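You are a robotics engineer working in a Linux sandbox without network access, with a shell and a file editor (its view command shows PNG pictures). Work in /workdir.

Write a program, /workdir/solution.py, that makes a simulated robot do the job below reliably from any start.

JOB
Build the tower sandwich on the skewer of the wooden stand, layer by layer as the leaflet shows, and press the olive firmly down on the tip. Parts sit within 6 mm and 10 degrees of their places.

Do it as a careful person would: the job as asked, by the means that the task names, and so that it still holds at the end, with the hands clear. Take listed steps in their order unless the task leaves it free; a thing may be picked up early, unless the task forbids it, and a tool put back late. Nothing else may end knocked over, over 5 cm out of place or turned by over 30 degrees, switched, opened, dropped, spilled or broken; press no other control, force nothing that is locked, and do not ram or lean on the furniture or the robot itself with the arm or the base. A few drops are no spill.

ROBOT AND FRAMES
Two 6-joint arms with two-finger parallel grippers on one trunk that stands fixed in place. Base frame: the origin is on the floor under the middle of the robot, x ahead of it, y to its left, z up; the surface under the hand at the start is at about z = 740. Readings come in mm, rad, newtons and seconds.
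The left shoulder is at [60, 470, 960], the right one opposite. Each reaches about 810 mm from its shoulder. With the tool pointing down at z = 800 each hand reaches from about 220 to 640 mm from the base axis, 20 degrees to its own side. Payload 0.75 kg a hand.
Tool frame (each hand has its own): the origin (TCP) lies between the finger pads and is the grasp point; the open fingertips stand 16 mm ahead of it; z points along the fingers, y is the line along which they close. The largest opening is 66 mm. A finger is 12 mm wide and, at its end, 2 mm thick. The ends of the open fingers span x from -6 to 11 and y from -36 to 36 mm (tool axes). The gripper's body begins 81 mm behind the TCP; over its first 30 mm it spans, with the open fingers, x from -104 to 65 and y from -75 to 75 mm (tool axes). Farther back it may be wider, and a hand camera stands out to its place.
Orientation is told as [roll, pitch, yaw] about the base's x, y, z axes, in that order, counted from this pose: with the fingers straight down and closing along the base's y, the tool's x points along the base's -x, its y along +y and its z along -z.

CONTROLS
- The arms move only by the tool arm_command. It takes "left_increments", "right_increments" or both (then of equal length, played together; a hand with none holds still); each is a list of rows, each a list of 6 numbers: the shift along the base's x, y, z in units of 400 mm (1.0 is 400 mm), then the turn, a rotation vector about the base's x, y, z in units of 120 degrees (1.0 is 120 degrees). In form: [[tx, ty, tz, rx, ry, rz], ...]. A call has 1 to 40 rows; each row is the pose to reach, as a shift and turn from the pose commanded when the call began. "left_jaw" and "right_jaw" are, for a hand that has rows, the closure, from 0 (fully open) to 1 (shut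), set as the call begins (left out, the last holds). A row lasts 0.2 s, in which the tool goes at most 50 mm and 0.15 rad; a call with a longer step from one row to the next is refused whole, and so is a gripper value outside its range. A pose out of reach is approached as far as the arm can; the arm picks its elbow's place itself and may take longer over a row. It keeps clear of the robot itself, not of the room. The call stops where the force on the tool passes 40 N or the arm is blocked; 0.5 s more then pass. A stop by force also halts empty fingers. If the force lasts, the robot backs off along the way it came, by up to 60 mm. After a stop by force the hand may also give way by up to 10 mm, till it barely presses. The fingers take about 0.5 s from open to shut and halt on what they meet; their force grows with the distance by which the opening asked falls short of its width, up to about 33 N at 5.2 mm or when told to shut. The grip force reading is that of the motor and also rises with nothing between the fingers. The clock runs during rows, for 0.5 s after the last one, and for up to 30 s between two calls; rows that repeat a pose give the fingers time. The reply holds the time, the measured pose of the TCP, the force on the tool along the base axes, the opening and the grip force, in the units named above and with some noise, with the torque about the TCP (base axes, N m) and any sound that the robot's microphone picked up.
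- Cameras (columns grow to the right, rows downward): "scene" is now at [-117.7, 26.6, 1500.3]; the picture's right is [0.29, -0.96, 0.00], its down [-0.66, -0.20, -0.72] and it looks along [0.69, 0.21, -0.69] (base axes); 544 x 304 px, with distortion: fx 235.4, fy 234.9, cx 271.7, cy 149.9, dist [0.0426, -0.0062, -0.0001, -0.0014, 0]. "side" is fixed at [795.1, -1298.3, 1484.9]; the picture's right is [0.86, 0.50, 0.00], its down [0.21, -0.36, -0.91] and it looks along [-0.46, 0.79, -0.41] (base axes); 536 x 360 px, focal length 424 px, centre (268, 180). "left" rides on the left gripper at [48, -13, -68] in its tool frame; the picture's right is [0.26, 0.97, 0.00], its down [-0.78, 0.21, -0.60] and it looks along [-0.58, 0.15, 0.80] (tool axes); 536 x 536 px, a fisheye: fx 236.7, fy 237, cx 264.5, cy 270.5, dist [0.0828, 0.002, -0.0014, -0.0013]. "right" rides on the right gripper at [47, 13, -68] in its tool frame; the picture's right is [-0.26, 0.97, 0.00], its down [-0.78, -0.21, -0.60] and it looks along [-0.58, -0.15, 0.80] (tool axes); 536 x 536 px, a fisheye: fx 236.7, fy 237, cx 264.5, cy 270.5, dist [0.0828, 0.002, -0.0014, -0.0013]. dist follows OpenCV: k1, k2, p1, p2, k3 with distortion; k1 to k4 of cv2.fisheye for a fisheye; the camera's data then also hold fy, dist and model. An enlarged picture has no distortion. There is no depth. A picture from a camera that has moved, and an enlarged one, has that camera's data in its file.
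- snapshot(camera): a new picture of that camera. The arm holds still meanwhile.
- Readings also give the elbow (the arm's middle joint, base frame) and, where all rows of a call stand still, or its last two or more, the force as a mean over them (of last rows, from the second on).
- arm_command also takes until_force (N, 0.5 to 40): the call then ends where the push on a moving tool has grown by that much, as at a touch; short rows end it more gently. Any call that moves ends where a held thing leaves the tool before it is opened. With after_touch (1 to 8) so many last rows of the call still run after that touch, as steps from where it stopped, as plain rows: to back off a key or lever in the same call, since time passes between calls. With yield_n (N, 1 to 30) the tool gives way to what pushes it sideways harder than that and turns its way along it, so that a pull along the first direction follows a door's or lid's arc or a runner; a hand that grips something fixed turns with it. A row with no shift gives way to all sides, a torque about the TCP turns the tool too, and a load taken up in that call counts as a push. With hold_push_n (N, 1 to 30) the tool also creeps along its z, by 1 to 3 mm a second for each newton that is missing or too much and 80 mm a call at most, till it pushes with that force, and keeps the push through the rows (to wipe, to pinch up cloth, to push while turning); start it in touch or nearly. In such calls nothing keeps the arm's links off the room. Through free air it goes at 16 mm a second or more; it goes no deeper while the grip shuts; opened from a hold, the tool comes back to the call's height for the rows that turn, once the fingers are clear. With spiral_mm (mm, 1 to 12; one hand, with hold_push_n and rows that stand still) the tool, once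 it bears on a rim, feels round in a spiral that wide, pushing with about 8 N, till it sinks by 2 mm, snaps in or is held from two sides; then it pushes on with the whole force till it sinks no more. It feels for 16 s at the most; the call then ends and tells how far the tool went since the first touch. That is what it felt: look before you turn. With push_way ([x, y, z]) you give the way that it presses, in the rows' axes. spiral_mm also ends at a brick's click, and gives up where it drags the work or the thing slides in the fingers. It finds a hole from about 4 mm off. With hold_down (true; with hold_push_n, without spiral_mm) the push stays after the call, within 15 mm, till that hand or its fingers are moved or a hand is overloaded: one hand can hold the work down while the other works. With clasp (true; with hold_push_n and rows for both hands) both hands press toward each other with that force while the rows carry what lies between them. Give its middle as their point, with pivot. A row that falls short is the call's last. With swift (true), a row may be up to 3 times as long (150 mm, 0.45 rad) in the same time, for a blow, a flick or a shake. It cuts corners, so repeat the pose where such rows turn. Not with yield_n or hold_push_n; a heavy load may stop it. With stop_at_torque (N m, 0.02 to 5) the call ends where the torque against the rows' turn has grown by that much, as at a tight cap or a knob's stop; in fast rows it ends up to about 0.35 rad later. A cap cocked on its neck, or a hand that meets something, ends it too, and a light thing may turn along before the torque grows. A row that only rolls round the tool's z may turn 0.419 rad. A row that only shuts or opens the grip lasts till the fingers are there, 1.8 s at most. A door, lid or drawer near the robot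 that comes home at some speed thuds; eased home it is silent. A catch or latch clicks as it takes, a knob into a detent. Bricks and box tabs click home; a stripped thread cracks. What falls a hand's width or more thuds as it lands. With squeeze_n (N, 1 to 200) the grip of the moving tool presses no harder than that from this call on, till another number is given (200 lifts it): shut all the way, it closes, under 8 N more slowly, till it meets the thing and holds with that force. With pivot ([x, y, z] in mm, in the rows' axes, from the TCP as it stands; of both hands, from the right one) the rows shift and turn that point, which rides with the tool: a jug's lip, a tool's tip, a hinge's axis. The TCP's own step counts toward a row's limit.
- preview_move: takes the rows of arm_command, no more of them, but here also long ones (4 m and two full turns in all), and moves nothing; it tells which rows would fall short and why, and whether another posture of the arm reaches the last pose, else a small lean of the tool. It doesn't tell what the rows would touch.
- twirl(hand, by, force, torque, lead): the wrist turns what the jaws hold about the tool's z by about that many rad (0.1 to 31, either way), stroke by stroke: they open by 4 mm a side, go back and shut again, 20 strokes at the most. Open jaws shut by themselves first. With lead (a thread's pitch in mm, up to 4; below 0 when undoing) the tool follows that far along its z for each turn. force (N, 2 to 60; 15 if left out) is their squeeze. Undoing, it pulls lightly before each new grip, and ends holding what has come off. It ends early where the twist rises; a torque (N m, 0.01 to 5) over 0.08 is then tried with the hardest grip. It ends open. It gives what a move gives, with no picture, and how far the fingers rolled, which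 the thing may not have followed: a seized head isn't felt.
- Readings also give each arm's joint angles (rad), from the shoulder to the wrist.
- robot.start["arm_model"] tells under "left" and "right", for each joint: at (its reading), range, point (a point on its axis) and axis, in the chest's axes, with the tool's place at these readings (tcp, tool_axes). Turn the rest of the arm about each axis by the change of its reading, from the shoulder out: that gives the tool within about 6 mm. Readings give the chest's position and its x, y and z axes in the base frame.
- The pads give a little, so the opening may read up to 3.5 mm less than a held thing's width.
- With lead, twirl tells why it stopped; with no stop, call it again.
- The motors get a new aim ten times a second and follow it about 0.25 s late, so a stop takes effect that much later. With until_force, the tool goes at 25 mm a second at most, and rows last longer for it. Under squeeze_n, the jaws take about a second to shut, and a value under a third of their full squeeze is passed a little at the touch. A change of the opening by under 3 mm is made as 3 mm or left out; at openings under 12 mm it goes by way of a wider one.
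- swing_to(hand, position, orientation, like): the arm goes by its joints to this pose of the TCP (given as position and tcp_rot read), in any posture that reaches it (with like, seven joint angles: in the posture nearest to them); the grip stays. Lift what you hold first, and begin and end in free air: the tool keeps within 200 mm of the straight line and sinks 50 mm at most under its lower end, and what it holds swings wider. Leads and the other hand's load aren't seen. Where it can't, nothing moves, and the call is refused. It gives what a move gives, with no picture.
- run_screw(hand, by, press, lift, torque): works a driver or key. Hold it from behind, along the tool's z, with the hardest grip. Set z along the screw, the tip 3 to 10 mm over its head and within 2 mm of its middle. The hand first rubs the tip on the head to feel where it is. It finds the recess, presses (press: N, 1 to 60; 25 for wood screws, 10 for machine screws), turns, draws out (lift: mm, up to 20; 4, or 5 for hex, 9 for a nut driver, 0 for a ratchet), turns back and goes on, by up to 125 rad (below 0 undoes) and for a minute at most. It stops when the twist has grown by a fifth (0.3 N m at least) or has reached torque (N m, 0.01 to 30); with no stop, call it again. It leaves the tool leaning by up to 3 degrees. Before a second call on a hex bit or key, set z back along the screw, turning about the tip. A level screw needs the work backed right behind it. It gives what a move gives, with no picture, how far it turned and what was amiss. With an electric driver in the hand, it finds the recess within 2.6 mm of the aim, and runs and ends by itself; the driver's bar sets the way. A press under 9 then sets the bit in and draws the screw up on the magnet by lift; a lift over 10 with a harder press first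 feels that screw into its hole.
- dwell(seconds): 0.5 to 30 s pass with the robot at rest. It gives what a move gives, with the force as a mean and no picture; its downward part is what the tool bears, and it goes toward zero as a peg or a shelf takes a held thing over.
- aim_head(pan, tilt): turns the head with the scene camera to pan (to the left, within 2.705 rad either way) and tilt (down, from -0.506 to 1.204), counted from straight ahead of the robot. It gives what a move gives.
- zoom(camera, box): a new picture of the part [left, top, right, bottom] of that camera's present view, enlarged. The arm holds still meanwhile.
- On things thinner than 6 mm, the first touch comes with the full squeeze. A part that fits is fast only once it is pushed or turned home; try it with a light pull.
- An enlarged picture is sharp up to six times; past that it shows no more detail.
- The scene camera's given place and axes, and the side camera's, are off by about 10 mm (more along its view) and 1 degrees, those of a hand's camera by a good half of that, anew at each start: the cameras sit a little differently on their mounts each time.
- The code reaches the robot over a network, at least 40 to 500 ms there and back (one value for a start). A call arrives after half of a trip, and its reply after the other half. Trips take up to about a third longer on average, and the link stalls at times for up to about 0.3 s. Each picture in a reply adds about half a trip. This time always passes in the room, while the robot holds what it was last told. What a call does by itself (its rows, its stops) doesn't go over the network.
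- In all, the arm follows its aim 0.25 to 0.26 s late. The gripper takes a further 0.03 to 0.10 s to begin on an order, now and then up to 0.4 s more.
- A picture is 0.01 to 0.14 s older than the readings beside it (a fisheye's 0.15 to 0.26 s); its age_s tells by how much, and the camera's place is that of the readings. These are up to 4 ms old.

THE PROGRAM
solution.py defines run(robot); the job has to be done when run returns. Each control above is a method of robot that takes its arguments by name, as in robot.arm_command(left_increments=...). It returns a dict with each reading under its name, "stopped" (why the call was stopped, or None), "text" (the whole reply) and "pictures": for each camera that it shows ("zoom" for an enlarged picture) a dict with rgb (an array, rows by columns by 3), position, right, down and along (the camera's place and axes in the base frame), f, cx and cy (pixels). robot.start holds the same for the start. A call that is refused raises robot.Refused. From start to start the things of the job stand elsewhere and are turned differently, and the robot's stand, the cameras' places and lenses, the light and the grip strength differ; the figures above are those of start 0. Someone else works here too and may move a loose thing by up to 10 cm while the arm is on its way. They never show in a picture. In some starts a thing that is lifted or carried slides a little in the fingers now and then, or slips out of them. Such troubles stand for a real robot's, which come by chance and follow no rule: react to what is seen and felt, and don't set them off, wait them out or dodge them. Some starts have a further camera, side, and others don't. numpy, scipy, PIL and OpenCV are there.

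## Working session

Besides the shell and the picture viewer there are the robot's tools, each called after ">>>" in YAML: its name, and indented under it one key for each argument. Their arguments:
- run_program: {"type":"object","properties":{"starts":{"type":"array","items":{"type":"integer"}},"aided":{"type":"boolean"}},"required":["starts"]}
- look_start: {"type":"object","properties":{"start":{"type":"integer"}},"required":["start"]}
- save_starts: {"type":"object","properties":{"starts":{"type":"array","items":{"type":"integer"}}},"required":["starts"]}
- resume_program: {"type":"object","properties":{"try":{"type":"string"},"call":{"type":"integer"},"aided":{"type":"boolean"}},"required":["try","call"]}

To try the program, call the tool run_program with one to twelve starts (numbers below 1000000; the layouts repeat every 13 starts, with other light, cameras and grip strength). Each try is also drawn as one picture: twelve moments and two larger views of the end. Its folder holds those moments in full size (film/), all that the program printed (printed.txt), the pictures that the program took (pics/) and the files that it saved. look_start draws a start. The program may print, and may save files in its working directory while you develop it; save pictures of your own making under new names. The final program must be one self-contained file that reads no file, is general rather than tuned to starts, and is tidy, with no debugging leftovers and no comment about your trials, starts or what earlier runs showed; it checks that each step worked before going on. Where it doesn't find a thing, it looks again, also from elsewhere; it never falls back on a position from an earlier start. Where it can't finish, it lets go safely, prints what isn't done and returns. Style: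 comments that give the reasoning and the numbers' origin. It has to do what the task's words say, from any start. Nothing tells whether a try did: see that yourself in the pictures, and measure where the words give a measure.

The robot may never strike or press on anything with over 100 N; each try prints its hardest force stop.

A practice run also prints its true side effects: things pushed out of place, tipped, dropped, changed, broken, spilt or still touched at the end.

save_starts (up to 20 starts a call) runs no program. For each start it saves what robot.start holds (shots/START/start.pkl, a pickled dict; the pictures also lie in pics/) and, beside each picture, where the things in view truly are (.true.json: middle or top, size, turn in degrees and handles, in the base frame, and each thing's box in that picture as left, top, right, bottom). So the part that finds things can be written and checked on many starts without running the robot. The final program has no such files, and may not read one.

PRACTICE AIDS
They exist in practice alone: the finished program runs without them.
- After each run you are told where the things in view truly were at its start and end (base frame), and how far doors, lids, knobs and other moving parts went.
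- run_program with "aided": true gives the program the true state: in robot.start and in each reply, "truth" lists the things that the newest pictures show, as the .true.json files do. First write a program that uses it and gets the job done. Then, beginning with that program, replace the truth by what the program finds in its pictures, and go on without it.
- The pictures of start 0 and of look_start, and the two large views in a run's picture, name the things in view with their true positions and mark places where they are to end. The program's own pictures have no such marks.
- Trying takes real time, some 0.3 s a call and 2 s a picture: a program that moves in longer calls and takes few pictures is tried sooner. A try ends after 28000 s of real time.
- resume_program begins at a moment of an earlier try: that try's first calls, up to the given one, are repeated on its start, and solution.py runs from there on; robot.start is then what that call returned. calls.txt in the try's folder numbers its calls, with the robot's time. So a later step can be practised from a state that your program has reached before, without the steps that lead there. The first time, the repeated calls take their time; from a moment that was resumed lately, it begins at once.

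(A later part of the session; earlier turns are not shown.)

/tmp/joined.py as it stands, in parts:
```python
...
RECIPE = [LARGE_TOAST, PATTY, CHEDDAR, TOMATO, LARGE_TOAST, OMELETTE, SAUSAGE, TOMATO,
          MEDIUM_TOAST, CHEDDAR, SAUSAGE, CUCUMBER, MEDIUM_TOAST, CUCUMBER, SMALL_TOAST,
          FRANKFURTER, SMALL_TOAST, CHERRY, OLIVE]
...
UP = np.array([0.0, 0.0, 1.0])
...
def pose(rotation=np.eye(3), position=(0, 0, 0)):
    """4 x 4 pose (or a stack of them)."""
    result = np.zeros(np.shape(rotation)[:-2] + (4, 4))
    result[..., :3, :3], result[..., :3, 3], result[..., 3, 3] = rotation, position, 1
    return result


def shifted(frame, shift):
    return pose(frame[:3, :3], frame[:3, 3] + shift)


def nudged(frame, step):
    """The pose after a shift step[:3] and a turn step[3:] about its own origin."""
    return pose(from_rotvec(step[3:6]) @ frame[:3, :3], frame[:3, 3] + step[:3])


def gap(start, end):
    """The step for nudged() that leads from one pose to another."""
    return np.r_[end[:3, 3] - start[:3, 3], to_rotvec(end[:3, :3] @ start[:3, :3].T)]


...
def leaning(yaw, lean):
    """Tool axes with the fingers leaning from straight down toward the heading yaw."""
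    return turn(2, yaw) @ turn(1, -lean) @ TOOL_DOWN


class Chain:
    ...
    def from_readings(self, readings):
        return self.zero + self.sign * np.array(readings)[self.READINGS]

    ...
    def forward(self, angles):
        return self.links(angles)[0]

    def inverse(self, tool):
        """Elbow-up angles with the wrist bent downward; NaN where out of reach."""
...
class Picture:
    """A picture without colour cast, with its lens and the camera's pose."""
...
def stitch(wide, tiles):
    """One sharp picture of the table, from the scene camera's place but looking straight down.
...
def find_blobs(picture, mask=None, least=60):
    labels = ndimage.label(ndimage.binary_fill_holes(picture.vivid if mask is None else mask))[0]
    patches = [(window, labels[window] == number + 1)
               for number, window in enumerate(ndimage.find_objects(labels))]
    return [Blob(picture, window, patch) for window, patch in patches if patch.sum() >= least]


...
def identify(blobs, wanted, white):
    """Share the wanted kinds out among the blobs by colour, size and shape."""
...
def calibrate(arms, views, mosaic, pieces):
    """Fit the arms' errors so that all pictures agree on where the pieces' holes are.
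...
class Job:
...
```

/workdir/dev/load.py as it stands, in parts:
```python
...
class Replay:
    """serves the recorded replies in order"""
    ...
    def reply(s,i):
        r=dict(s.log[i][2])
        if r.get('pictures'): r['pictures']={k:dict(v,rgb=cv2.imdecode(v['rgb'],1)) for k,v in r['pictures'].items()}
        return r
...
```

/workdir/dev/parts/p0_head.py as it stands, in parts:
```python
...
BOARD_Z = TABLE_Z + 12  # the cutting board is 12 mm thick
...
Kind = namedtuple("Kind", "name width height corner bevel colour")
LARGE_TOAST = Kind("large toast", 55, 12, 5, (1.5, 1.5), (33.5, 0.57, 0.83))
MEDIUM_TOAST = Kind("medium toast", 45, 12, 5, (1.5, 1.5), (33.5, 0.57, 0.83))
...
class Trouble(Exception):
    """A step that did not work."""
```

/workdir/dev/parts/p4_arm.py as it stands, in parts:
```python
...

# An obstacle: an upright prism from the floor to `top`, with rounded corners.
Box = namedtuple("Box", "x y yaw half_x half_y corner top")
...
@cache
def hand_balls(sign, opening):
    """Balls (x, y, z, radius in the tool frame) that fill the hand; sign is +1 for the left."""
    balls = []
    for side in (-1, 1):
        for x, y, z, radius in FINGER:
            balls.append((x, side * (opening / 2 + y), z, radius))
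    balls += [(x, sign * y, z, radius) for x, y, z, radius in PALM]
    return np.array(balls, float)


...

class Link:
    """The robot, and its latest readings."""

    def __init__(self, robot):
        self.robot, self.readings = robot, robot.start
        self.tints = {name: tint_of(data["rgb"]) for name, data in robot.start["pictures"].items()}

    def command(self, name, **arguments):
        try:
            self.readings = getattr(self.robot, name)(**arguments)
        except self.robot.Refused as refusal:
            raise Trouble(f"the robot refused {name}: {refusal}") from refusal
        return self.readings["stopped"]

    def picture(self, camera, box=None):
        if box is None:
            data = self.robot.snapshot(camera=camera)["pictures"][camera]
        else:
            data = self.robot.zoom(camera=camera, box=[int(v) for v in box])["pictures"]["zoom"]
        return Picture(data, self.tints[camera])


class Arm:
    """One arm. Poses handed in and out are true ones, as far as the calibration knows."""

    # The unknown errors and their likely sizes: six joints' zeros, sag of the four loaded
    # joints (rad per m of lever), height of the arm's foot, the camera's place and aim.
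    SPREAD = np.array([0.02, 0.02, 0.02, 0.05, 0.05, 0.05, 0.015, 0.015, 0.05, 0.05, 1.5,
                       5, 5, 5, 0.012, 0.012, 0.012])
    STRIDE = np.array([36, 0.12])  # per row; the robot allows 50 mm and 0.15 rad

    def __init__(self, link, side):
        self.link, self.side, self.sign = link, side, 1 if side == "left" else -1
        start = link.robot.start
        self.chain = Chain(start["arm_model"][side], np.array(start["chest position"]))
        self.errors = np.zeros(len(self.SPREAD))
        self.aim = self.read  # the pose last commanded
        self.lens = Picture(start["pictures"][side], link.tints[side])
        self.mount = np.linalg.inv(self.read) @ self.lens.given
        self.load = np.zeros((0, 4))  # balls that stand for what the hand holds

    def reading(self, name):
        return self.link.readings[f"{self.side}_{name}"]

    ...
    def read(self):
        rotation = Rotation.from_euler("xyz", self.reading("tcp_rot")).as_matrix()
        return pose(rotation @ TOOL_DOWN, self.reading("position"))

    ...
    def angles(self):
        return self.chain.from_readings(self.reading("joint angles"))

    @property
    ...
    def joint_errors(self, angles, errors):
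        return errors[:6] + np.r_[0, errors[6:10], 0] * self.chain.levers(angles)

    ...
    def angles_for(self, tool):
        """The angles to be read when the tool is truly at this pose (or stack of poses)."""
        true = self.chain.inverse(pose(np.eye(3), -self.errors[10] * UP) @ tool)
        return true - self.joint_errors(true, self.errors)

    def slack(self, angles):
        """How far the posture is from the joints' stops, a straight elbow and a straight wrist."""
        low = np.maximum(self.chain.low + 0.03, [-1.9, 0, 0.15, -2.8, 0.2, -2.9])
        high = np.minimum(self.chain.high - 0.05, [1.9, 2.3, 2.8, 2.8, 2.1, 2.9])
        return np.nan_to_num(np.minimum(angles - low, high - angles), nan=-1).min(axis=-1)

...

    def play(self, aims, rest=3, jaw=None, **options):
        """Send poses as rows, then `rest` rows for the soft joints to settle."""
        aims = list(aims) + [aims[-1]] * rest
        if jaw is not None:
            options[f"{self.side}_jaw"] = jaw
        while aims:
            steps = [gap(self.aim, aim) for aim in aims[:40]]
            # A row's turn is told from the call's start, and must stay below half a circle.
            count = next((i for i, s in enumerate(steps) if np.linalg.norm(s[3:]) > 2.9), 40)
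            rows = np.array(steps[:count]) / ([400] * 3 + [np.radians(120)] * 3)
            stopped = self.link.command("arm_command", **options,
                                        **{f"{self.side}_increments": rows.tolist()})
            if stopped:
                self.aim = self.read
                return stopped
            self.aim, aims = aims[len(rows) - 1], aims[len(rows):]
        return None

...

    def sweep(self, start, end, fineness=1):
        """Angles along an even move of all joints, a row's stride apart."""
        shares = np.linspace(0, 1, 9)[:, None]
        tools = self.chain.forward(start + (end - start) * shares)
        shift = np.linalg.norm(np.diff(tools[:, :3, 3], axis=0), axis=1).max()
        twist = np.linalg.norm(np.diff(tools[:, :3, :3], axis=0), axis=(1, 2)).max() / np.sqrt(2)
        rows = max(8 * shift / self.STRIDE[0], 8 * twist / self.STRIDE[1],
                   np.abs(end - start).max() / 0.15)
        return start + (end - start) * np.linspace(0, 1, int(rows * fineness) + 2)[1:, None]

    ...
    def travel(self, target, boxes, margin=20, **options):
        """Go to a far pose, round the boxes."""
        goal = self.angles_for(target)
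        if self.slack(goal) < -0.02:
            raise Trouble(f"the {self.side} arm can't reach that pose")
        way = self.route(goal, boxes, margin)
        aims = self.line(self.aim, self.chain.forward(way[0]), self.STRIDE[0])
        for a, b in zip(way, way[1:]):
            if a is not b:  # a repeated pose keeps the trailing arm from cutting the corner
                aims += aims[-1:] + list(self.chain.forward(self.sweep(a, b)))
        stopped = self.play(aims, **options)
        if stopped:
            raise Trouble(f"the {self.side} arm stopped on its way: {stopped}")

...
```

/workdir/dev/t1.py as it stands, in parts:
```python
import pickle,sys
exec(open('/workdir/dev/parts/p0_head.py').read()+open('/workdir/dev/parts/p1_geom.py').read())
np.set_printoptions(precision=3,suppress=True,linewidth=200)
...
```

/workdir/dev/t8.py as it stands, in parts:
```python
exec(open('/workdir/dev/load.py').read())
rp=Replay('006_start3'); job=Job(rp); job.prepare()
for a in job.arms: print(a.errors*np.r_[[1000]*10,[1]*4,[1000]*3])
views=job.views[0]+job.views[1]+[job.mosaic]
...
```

View /workdir/dev/out/m.png

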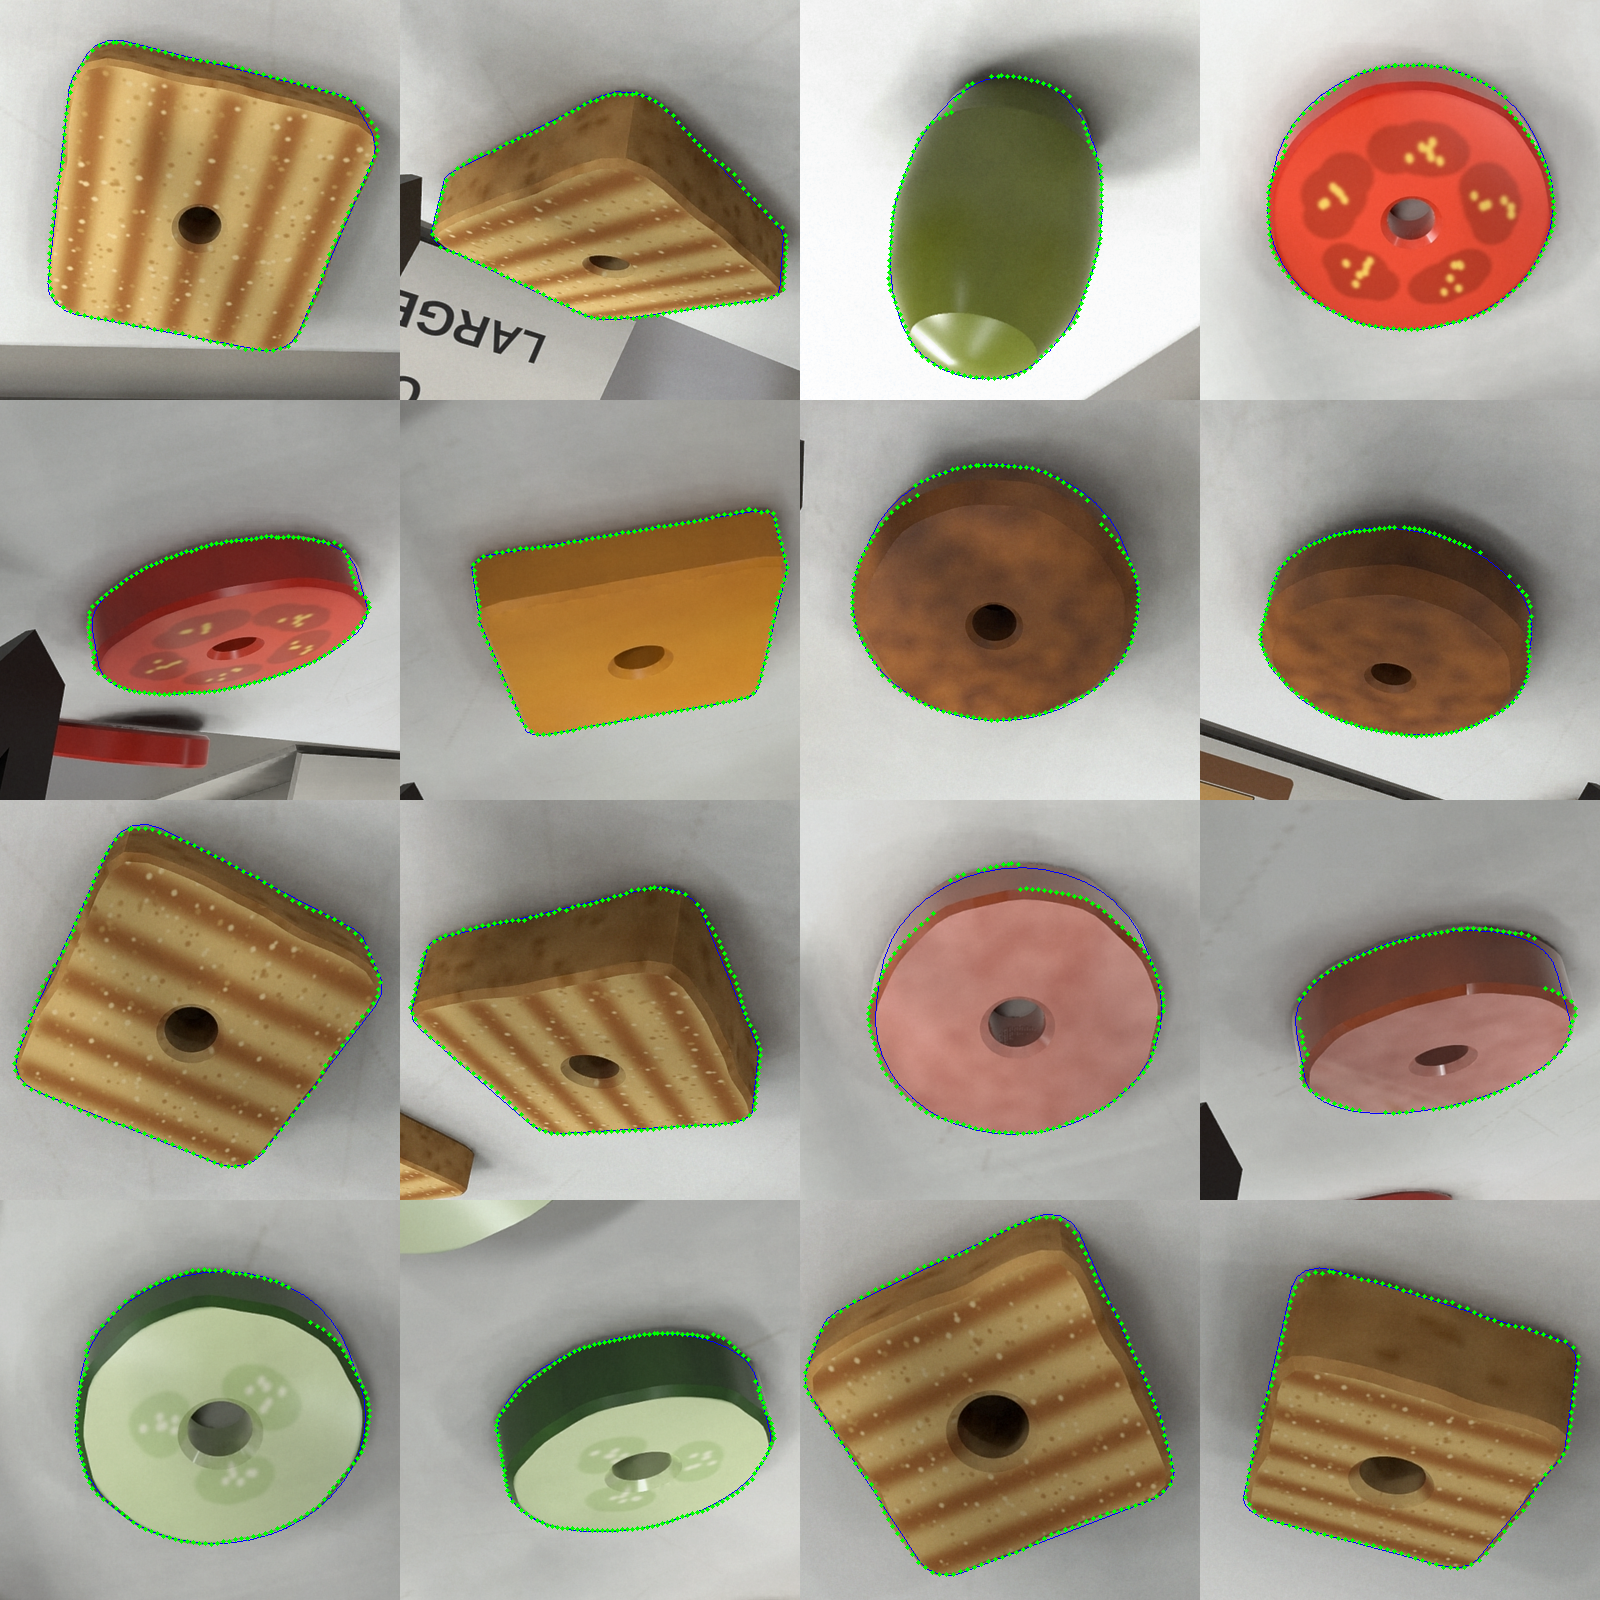

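View /workdir/dev/out/h.png

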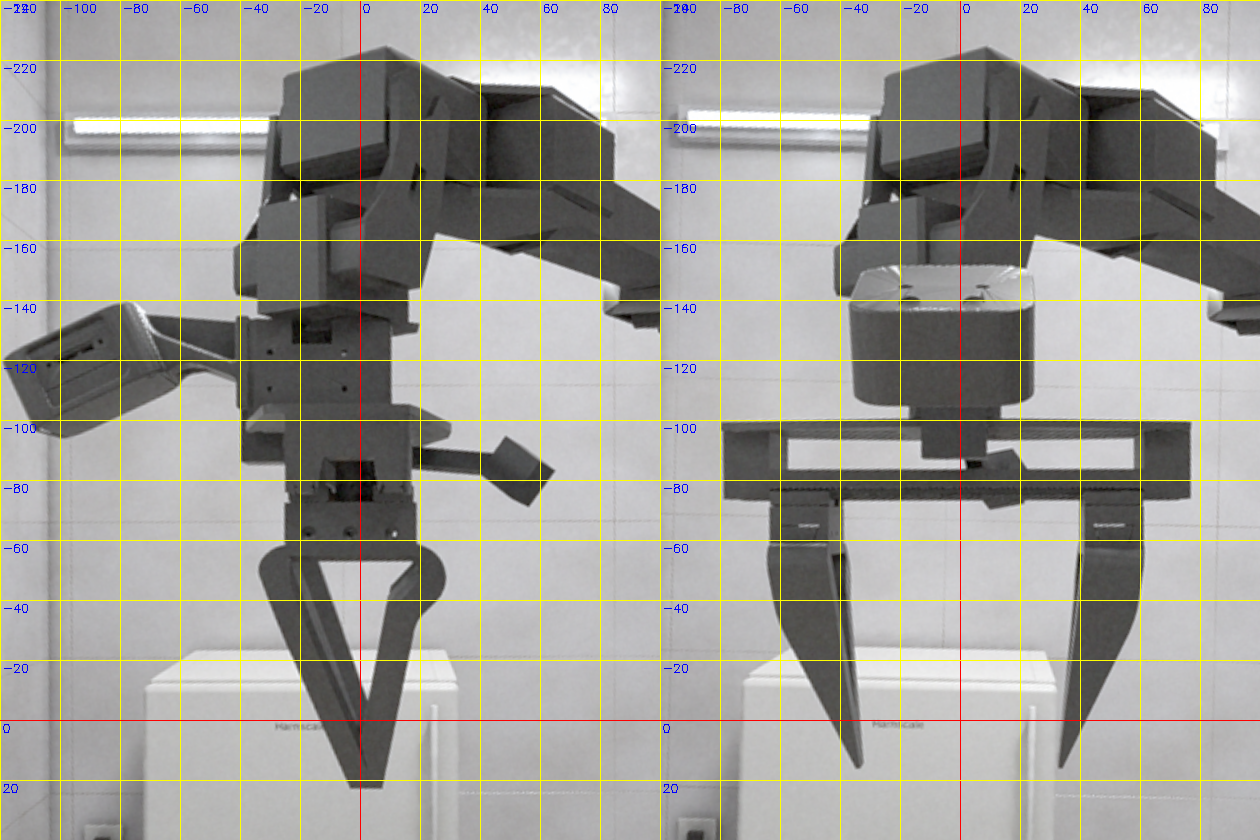

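```bash
cd /workdir && cat >> dev/load.py <<'E'
def offline(run,n=12):
    """calibrated job from a recording, without replaying the moves"""
    rp=Replay(run); job=Job(rp); link=job.link; views=[[],[]]; scene=[]
    for i,(name,kw,r) in enumerate(rp.log):
        if name in('snapshot','zoom'):
            r=rp.reply(i); cam=kw['camera']; P=Picture(list(r['pictures'].values())[0],link.tints[cam]); P.index=i
            if cam=='scene':
                if len(scene)<7: scene.append(P)
            elif name=='snapshot':
                k=cam=='right'; P.angles=job.arms[k].chain.from_readings(last[cam+'_joint angles'])
                if len(views[k])<n: views[k].append(P)
                if len(views[1])==n: break
        if 'left_position' in r: last=r
    mosaic=stitch(scene[0],scene[1:]); blobs=find_blobs(mosaic,least=200); white=np.percentile(mosaic.rgb.mean(axis=2),90)
    small=[b for b in blobs if b.area<6000]; pieces=identify(small,RECIPE,white); marked=[p for p in pieces if p.blob.hole is not None and p.tilt<.7]
    job.scene_error,job.agree=calibrate(job.arms,views,mosaic,marked); mosaic.frame=nudged(mosaic.given,job.scene_error)
    job.pieces=identify(small,RECIPE,white); job.views,job.mosaic,job.rp=views,mosaic,rp
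    return job
E
sed -i "s/^rp=Replay('006_start3'); job=Job(rp); job.prepare()/job=offline('006_start3')/" dev/t8.py; python3 dev/t8.py
```

```text
[ 2.79  0.37  4.49  7.68  9.7  -1.85 -0.78 -2.92 13.98  1.   -0.8  -1.86  1.13 10.77 -4.18 -0.04 -0.4 ]
[ -5.27  -1.09   2.81  29.58 -12.51  23.65   0.22  -2.91  -4.36  12.86   1.02  -1.8   -0.66  -2.69  -6.59  10.92  11.  ]
stand 4 [449.15  93.2  763.65 149.85  15.54   5.52   1.92] bottom 755.8762453977647 top 771.4176387516984
tomato at (627, -167, 754) tilt 0.39
large toast at (576, 341, 756) tilt 0.06
olive at (582, 77, 763) tilt 0.09
olive 1 [579.51  76.33 765.75  18.86  27.51   6.27  13.92] bottom 751.992756910227 top 779.501883718362
tomato at (556, -215, 754) tilt 0.02
cheddar at (544, -77, 754) tilt 0.05
chicken patty at (538, 221, 756) tilt 0.09
large toast at (506, 518, 756) tilt 0.01
medium toast at (474, 355, 756) tilt 0.04
sausage at (456, -261, 755) tilt 0.03
cheddar at (419, -120, 754) tilt 0.09
omelette at (393, 296, 755) tilt 0.19
cucumber at (389, -238, 754) tilt 0.09
small toast at (364, 472, 756) tilt 0.02
cucumber at (376, -304, 754) tilt 0.03
cherry tomato at (349, -97, 761) tilt 1.49
cherry tomato 7 [347.27 -96.6  763.08  25.13  22.46   7.78  12.33] bottom 751.8512643217643 top 774.3076722101428
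small toast at (336, 117, 756) tilt 0.07
sausage at (324, -224, 755) tilt 0.07
medium toast at (304, 379, 756) tilt 0.04
frankfurter at (284, 286, 759) tilt 1.44
frankfurter 4 [286.12 288.18 754.57  25.65   8.08   2.58   2.35] bottom 750.5273800362645 top 758.6088108501306
```

View /workdir/dev/out/m.png

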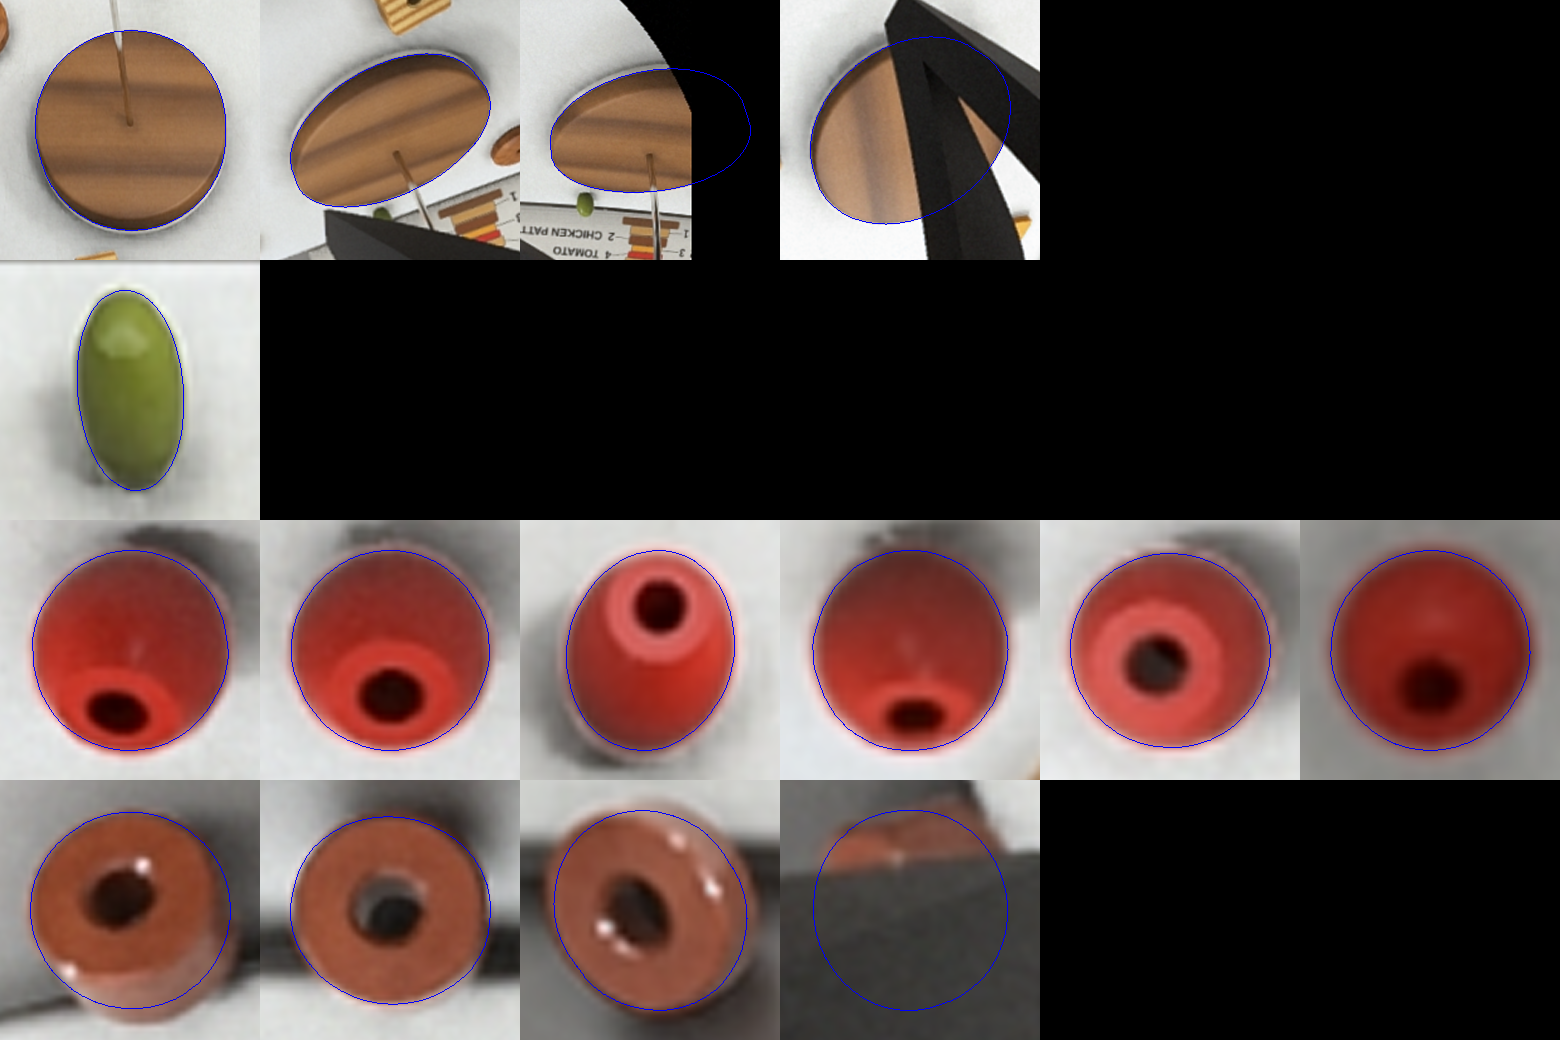

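View /workdir/dev/out/h.png

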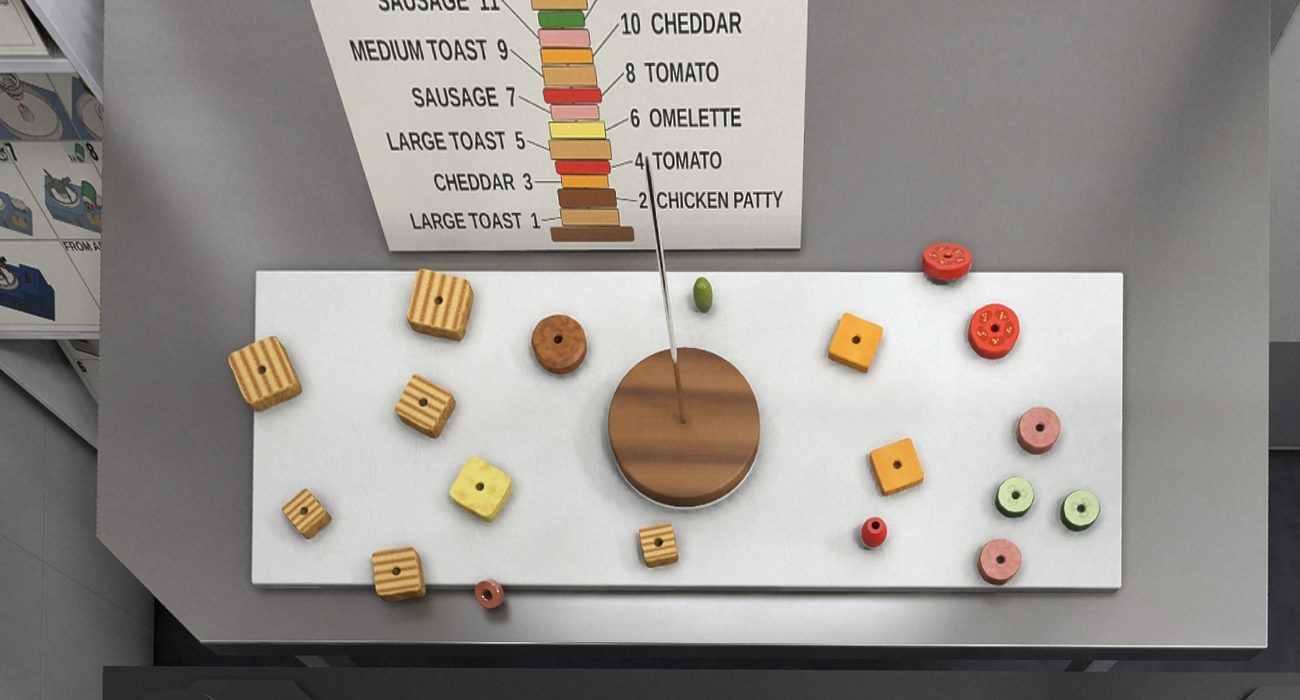

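```bash
cd /workdir && python3 - <<'E'
import re
p='dev/parts/p0_head.py'; s=open(p).read()
a=s.index('LARGE_TOAST = '); b=s.index('TIP_Z =')
s=s[:a]+'''LARGE_TOAST = Kind("large toast", 54.3, 12, 6.5, (1.2, 1), (33.5, 0.57, 0.83))
MEDIUM_TOAST = Kind("medium toast", 44.6, 12, 5.5, (1.2, 1), (33.5, 0.57, 0.83))
SMALL_TOAST = Kind("small toast", 33.8, 12, 4, (1.2, 1), (33.5, 0.57, 0.83))
PATTY = Kind("chicken patty", 53.5, 13, 26.75, (6, 2.5), (25, 0.64, 0.66))
CHEDDAR = Kind("cheddar", 44, 9, 3, (0.7, 0.5), (34.5, 0.76, 1.08))
TOMATO = Kind("tomato", 49.5, 9, 24.75, (1, 1), (8.5, 0.74, 0.96))
OMELETTE = Kind("omelette", 48.5, 11, 8, (2, 2), (49, 0.52, 1.06))
SAUSAGE = Kind("sausage", 41.6, 10, 20.8, (1, 1), (10, 0.37, 1.0))
CUCUMBER = Kind("cucumber", 36.6, 9, 18.3, (1, 0.7), (82, 0.25, 1.0))
FRANKFURTER = Kind("frankfurter", 24, 16, 12, (1, 1), (14.5, 0.61, 0.66))
CHERRY = Kind("cherry tomato", 25.4, 22, 12.7, (7, 11), (4, 0.8, 0.75))
OLIVE = Kind("olive", 19.3, 27, 9.65, (6.5, 13.5), (67, 0.59, 0.51))
PLATE = Kind("stand", 150, 16, 75, (3, 2), (26.5, 0.53, 0.62))  # the stand's wooden disc
PLATE_TOP = BOARD_Z + 20
'''+s[b:]
open(p,'w').write(s)

p='dev/parts/p4_arm.py'; s=open(p).read()
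a=s.index('@cache\ndef hand_balls'); b=s.index('class Link:')
s=s[:a]+'''# The hand as the other hand's camera shows it, in the tool frame. A finger is a wedge; each
# section gives z, its span along x, and its span outward from the fingertip's inner face.
FINGER = [(14.7, -2.5, 8, 0, 2), (8, -5.5, 9.5, 0.7, 5.5), (0, -9, 11, 1.5, 9),
          (-12, -14, 13.5, 2.5, 15), (-30, -23, 18, 4, 24), (-50, -31, 28, 6, 29),
          (-68, -24, 20, 6, 29)]
# Balls (x, y, z, radius) of the left hand: rail, hand camera, wrist, and the block on its back.
PALM = ([(-3, y, -88, 24) for y in range(-57, 58, 19)] + [(53, -13, -82, 13), (30, -8, -85, 10)]
        + [(-15, 0, -118, 30), (-15, 0, -155, 32), (0, 0, -195, 35)]
        + [(-55, 0, -122, 16)] + [(-90, y, -114, 23) for y in (-12, 0, 12)])


@cache
def hand_balls(sign, opening):
    """Balls (x, y, z, radius in the tool frame) that fill the hand; sign is +1 for the left."""
    balls = [(x, sign * y, z, radius) for x, y, z, radius in PALM]
    for z, back, front, inner, outer in FINGER:
        radius = (outer - inner) / 2
        balls += [(x, side * (opening / 2 + inner + radius), z, radius)
                  for x in (back + radius, front - radius) for side in (-1, 1)]
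    return np.array(balls, float)


'''+s[b:]
s=s.replace('''    STRIDE = np.array([36, 0.12])  # per row; the robot allows 50 mm and 0.15 rad
''','''    STRIDE = np.array([30, 0.1])  # per row; the robot allows 50 mm and 0.15 rad
    # By so much, at the least, friction lets each joint stay behind its aim.
    FRICTION = np.array([0.002, 0.016, 0.005, 0.002, 0.003, 0.002])
''')
s=s.replace('''        self.aim = self.read  # the pose last commanded
''','''        self.lead = np.zeros(6)  # how far each joint's aim is ahead of it
''')
s=s.replace('''        return self.chain.from_readings(self.reading("joint angles"))
''','''        """The joints' own readings are coarser than the tool's, so they only tell the posture."""
        coarse, fine = self.chain.from_readings(self.reading("joint angles")), self.chain.inverse(self.read)
        return fine if np.abs(fine - coarse).max() < 0.05 else coarse
''')
a=s.index('    def play(self'); b=s.index('    def sweep(self')
s=s[:a]+'''    def follow(self, path, rest=3, opening=None, **options):
        """Move through these angles, a row each, then rest so that the soft joints settle.

        The rows are reckoned from where the tool has got to, which cancels its sag. A joint that
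        turns back has its aim carried across the friction at once. Returns why it stopped, if so.
        """
        path = np.array([self.angles, *path])
        start, aims = self.chain.forward(path[0] + self.lead), []
        for before, after in zip(path, path[1:]):
            self.lead = np.clip(self.lead + 10 * (after - before), -self.FRICTION, self.FRICTION)
            aims.append(self.chain.forward(after + self.lead))
        aims += [aims[-1] if aims else start] * rest
        if opening is not None:
            options[f"{self.side}_jaw"] = float(np.clip(1 - opening / WIDEST, 0, 1))
        while aims:
            steps = [gap(start, aim) for aim in aims[:40]]
            # A row's turn is told from the call's start, and must stay below half a circle.
            count = next((i for i, s in enumerate(steps) if np.linalg.norm(s[3:]) > 2.9), 40)
            rows = np.array(steps[:count]) / ([400] * 3 + [np.radians(120)] * 3)
            stopped = self.link.command("arm_command", **options,
                                        **{f"{self.side}_increments": rows.tolist()})
            if stopped:
                return stopped
            start, aims = aims[len(rows) - 1], aims[len(rows):]
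        return None

    def line(self, start, end, stride):
        """Angles along a straight line between two poses."""
        step = gap(start, end)
        size = max(np.linalg.norm(step[:3]) / stride, np.linalg.norm(step[3:]) / self.STRIDE[1])
        shares = np.linspace(0, 1, int(size) + 2)[1:]
        return self.angles_for(np.array([nudged(start, step * share) for share in shares]))

    def glide(self, target, stride=15, **options):
        """Go straight to a near pose."""
        path = self.line(self.tool, target, stride)
        if self.slack(path).min() < min(self.slack(self.angles), 0) - 0.1:
            raise Trouble(f"the {self.side} arm can't reach that far")
        stopped = self.follow(path, **options)
        if stopped:
            raise Trouble(f"the {self.side} arm was stopped: {stopped}")

'''+s[b:]
a=s.index('        aims = self.line(self.aim'); b=s.index('        if stopped:\n            raise Trouble(f"the {self.side} arm stopped on')
s=s[:a]+'''        path = []
        for a, b in zip(way, way[1:]):
            if a is not b:  # a repeated pose keeps the trailing arm from cutting the corner
                path += path[-1:] + list(self.sweep(a, b))
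        stopped = self.follow(path, **options)
'''+s[b:]
s=s.replace('''        true = self.chain.inverse(pose(np.eye(3), -self.errors[10] * UP) @ tool)
        return true - self.joint_errors(true, self.errors)''','''        true = self.chain.inverse(pose(np.eye(3), -self.errors[10] * UP) @ tool)
        return true - self.joint_errors(true - self.errors[:6], self.errors)''')
s=s.replace('''# An obstacle:''','''WIDEST = 66  # the fingers' largest opening

# An obstacle:''')
open(p,'w').write(s)
E
cat > dev/parts/p7_grips.py <<'E'


# ---------------------------------------------------------------- choosing a grip

PINCH = np.array([2.7, 0, 10])  # the point between the pads at which a piece's middle is held
FINGERTIP = np.array([[-2.2, 0, 15.7], [7.7, 0, 15.7]])  # the corners of a finger's end
# Leaning by 0.87 rad, the block on the hand's back passes 9 mm from the skewer while the hand
# camera is still 17 mm over the board. Other leans serve where that one is out of reach.
LEANS = (0.87, 0.95, 1.05, 0.78, 0.65, 0.5, 0.3, 0.1, -0.2, 1.2, 1.4, 1.57)
HOVER = 45  # the hand looks at a piece from this far over the pose in which it grips it


def grip_on(kind, heading, lean):
    """Tool pose in a piece's frame. The fingertips end 2 mm short of the piece's underside,
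    so that they touch neither the board nor the layer below."""
    rotation = leaning(heading, lean)
    depth = -((FINGERTIP - PINCH) @ rotation[2]).min()
    return pose(rotation, max(0, depth + 2 - kind.height / 2) * UP - rotation @ PINCH)


def opening_for(kind):
    return min(kind.width + 14, WIDEST)
E
cat > dev/t9.py <<'E'
exec(open('/workdir/dev/load.py').read())
rp=Replay('006_start3'); job=Job(rp)
print(job.arms[0].chain.low,job.arms[0].chain.high,job.arms[1].chain.low,job.arms[1].chain.high)
hs=np.radians(np.arange(-180,180,5))
def ok(arm,x,y,zs,lean,m=0):
    T=np.array([[shifted(grip_on(TOMATO,h,lean),(x,y,z)) for z in zs] for h in hs]); q=arm.angles_for(T)
    return (arm.slack(q).min(1)>m)&(np.abs(np.diff(q,axis=1)).max((1,2))<1.2)
for xy in [(515,106),(384,118),(450,90),(438,41),(450,-2),(500,140),(450,190),(404,54),(470,19)]:
    for arm in job.arms:
        print(xy,arm.side[0],''.join('#' if o else '.' for o in ok(arm,*xy,np.linspace(778,1025,12),.87)[18:54]), ''.join('#' if o else '.' for o in ok(arm,*xy,np.linspace(778,1025,12),1.05)[18:54]),''.join('#' if o else '.' for o in ok(arm,*xy,np.linspace(900,1025,12),.87)[18:54]))
print('pick (left arm, y=470): headings -180..180')
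for r in(200,230,260,300,350,400,450,500,550,600,650,680,700,720):
    print(r,''.join('#' if o else '.' for o in ok(job.arms[0],60+r,470,[756,780,801],.87)))
E
python3 dev/t9.py
```

```text
[-3.05  0.15 -0.16 -3.05 -1.83 -3.06] [3.05 3.19 2.91 3.05 2.2  3.05] [-3.05  0.15 -0.16 -3.06 -1.83 -3.05] [3.05 3.19 2.91 3.05 2.2  3.06]
(515, 106) l #########....#############.......... #########....#############.......... #########....#############..........
(515, 106) r .................................... ........................###....###.. ....................................
(384, 118) l #######....####################..... #####........#################...... #######....####################.....
(384, 118) r ......................#######....### .....................########....### ......................##############
(450, 90) l ########....################........ #######.....################........ ########....################........
(450, 90) r ......................######...##### ....................########...##### ......................##############
(438, 41) l #######....##############........... #######....##############........... #######....##############...........
(438, 41) r ..................#########....##### .................##########....##### ..................##################
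(450, -2) l ######.....###########.............. #######...############.............. #######...############..............
(450, -2) r ...............###########.....##### ...............############...###### ...............############...######
(500, 140) l #########....################....... #########....################....... #########....################.......
(500, 140) r .................................... .................................... ....................................
(450, 190) l #########....####################... #######........##################... #########....####################...
(450, 190) r .................................... .................................... ....................................
(404, 54) l ######.....################......... ######.....################......... ######....#################.........
(404, 54) r ..................##########....#### .................###########....#### ..................##################
(470, 19) l #######....###########.............. #######....############............. ########..############..............
(470, 19) r .................#########.....##### ................###########...###### .................###################
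pick (left arm, y=470): headings -180..180
200 ........................................................................
230 ............#######...................................#######...........
260 .........#############.............................#############........
300 .......##################.......................##################......
350 ......######################.................######################.....
400 .....##########################...........##########################....
450 .........########################.......########################........
500 ..............####################.....####################.............
550 ..................#################...#################.................
600 ......................############.....############.....................
650 .........................#########.....#########........................
680 ............................######.....######...........................
700 ..............................#####...#####.............................
720 ................................#########...............................
```

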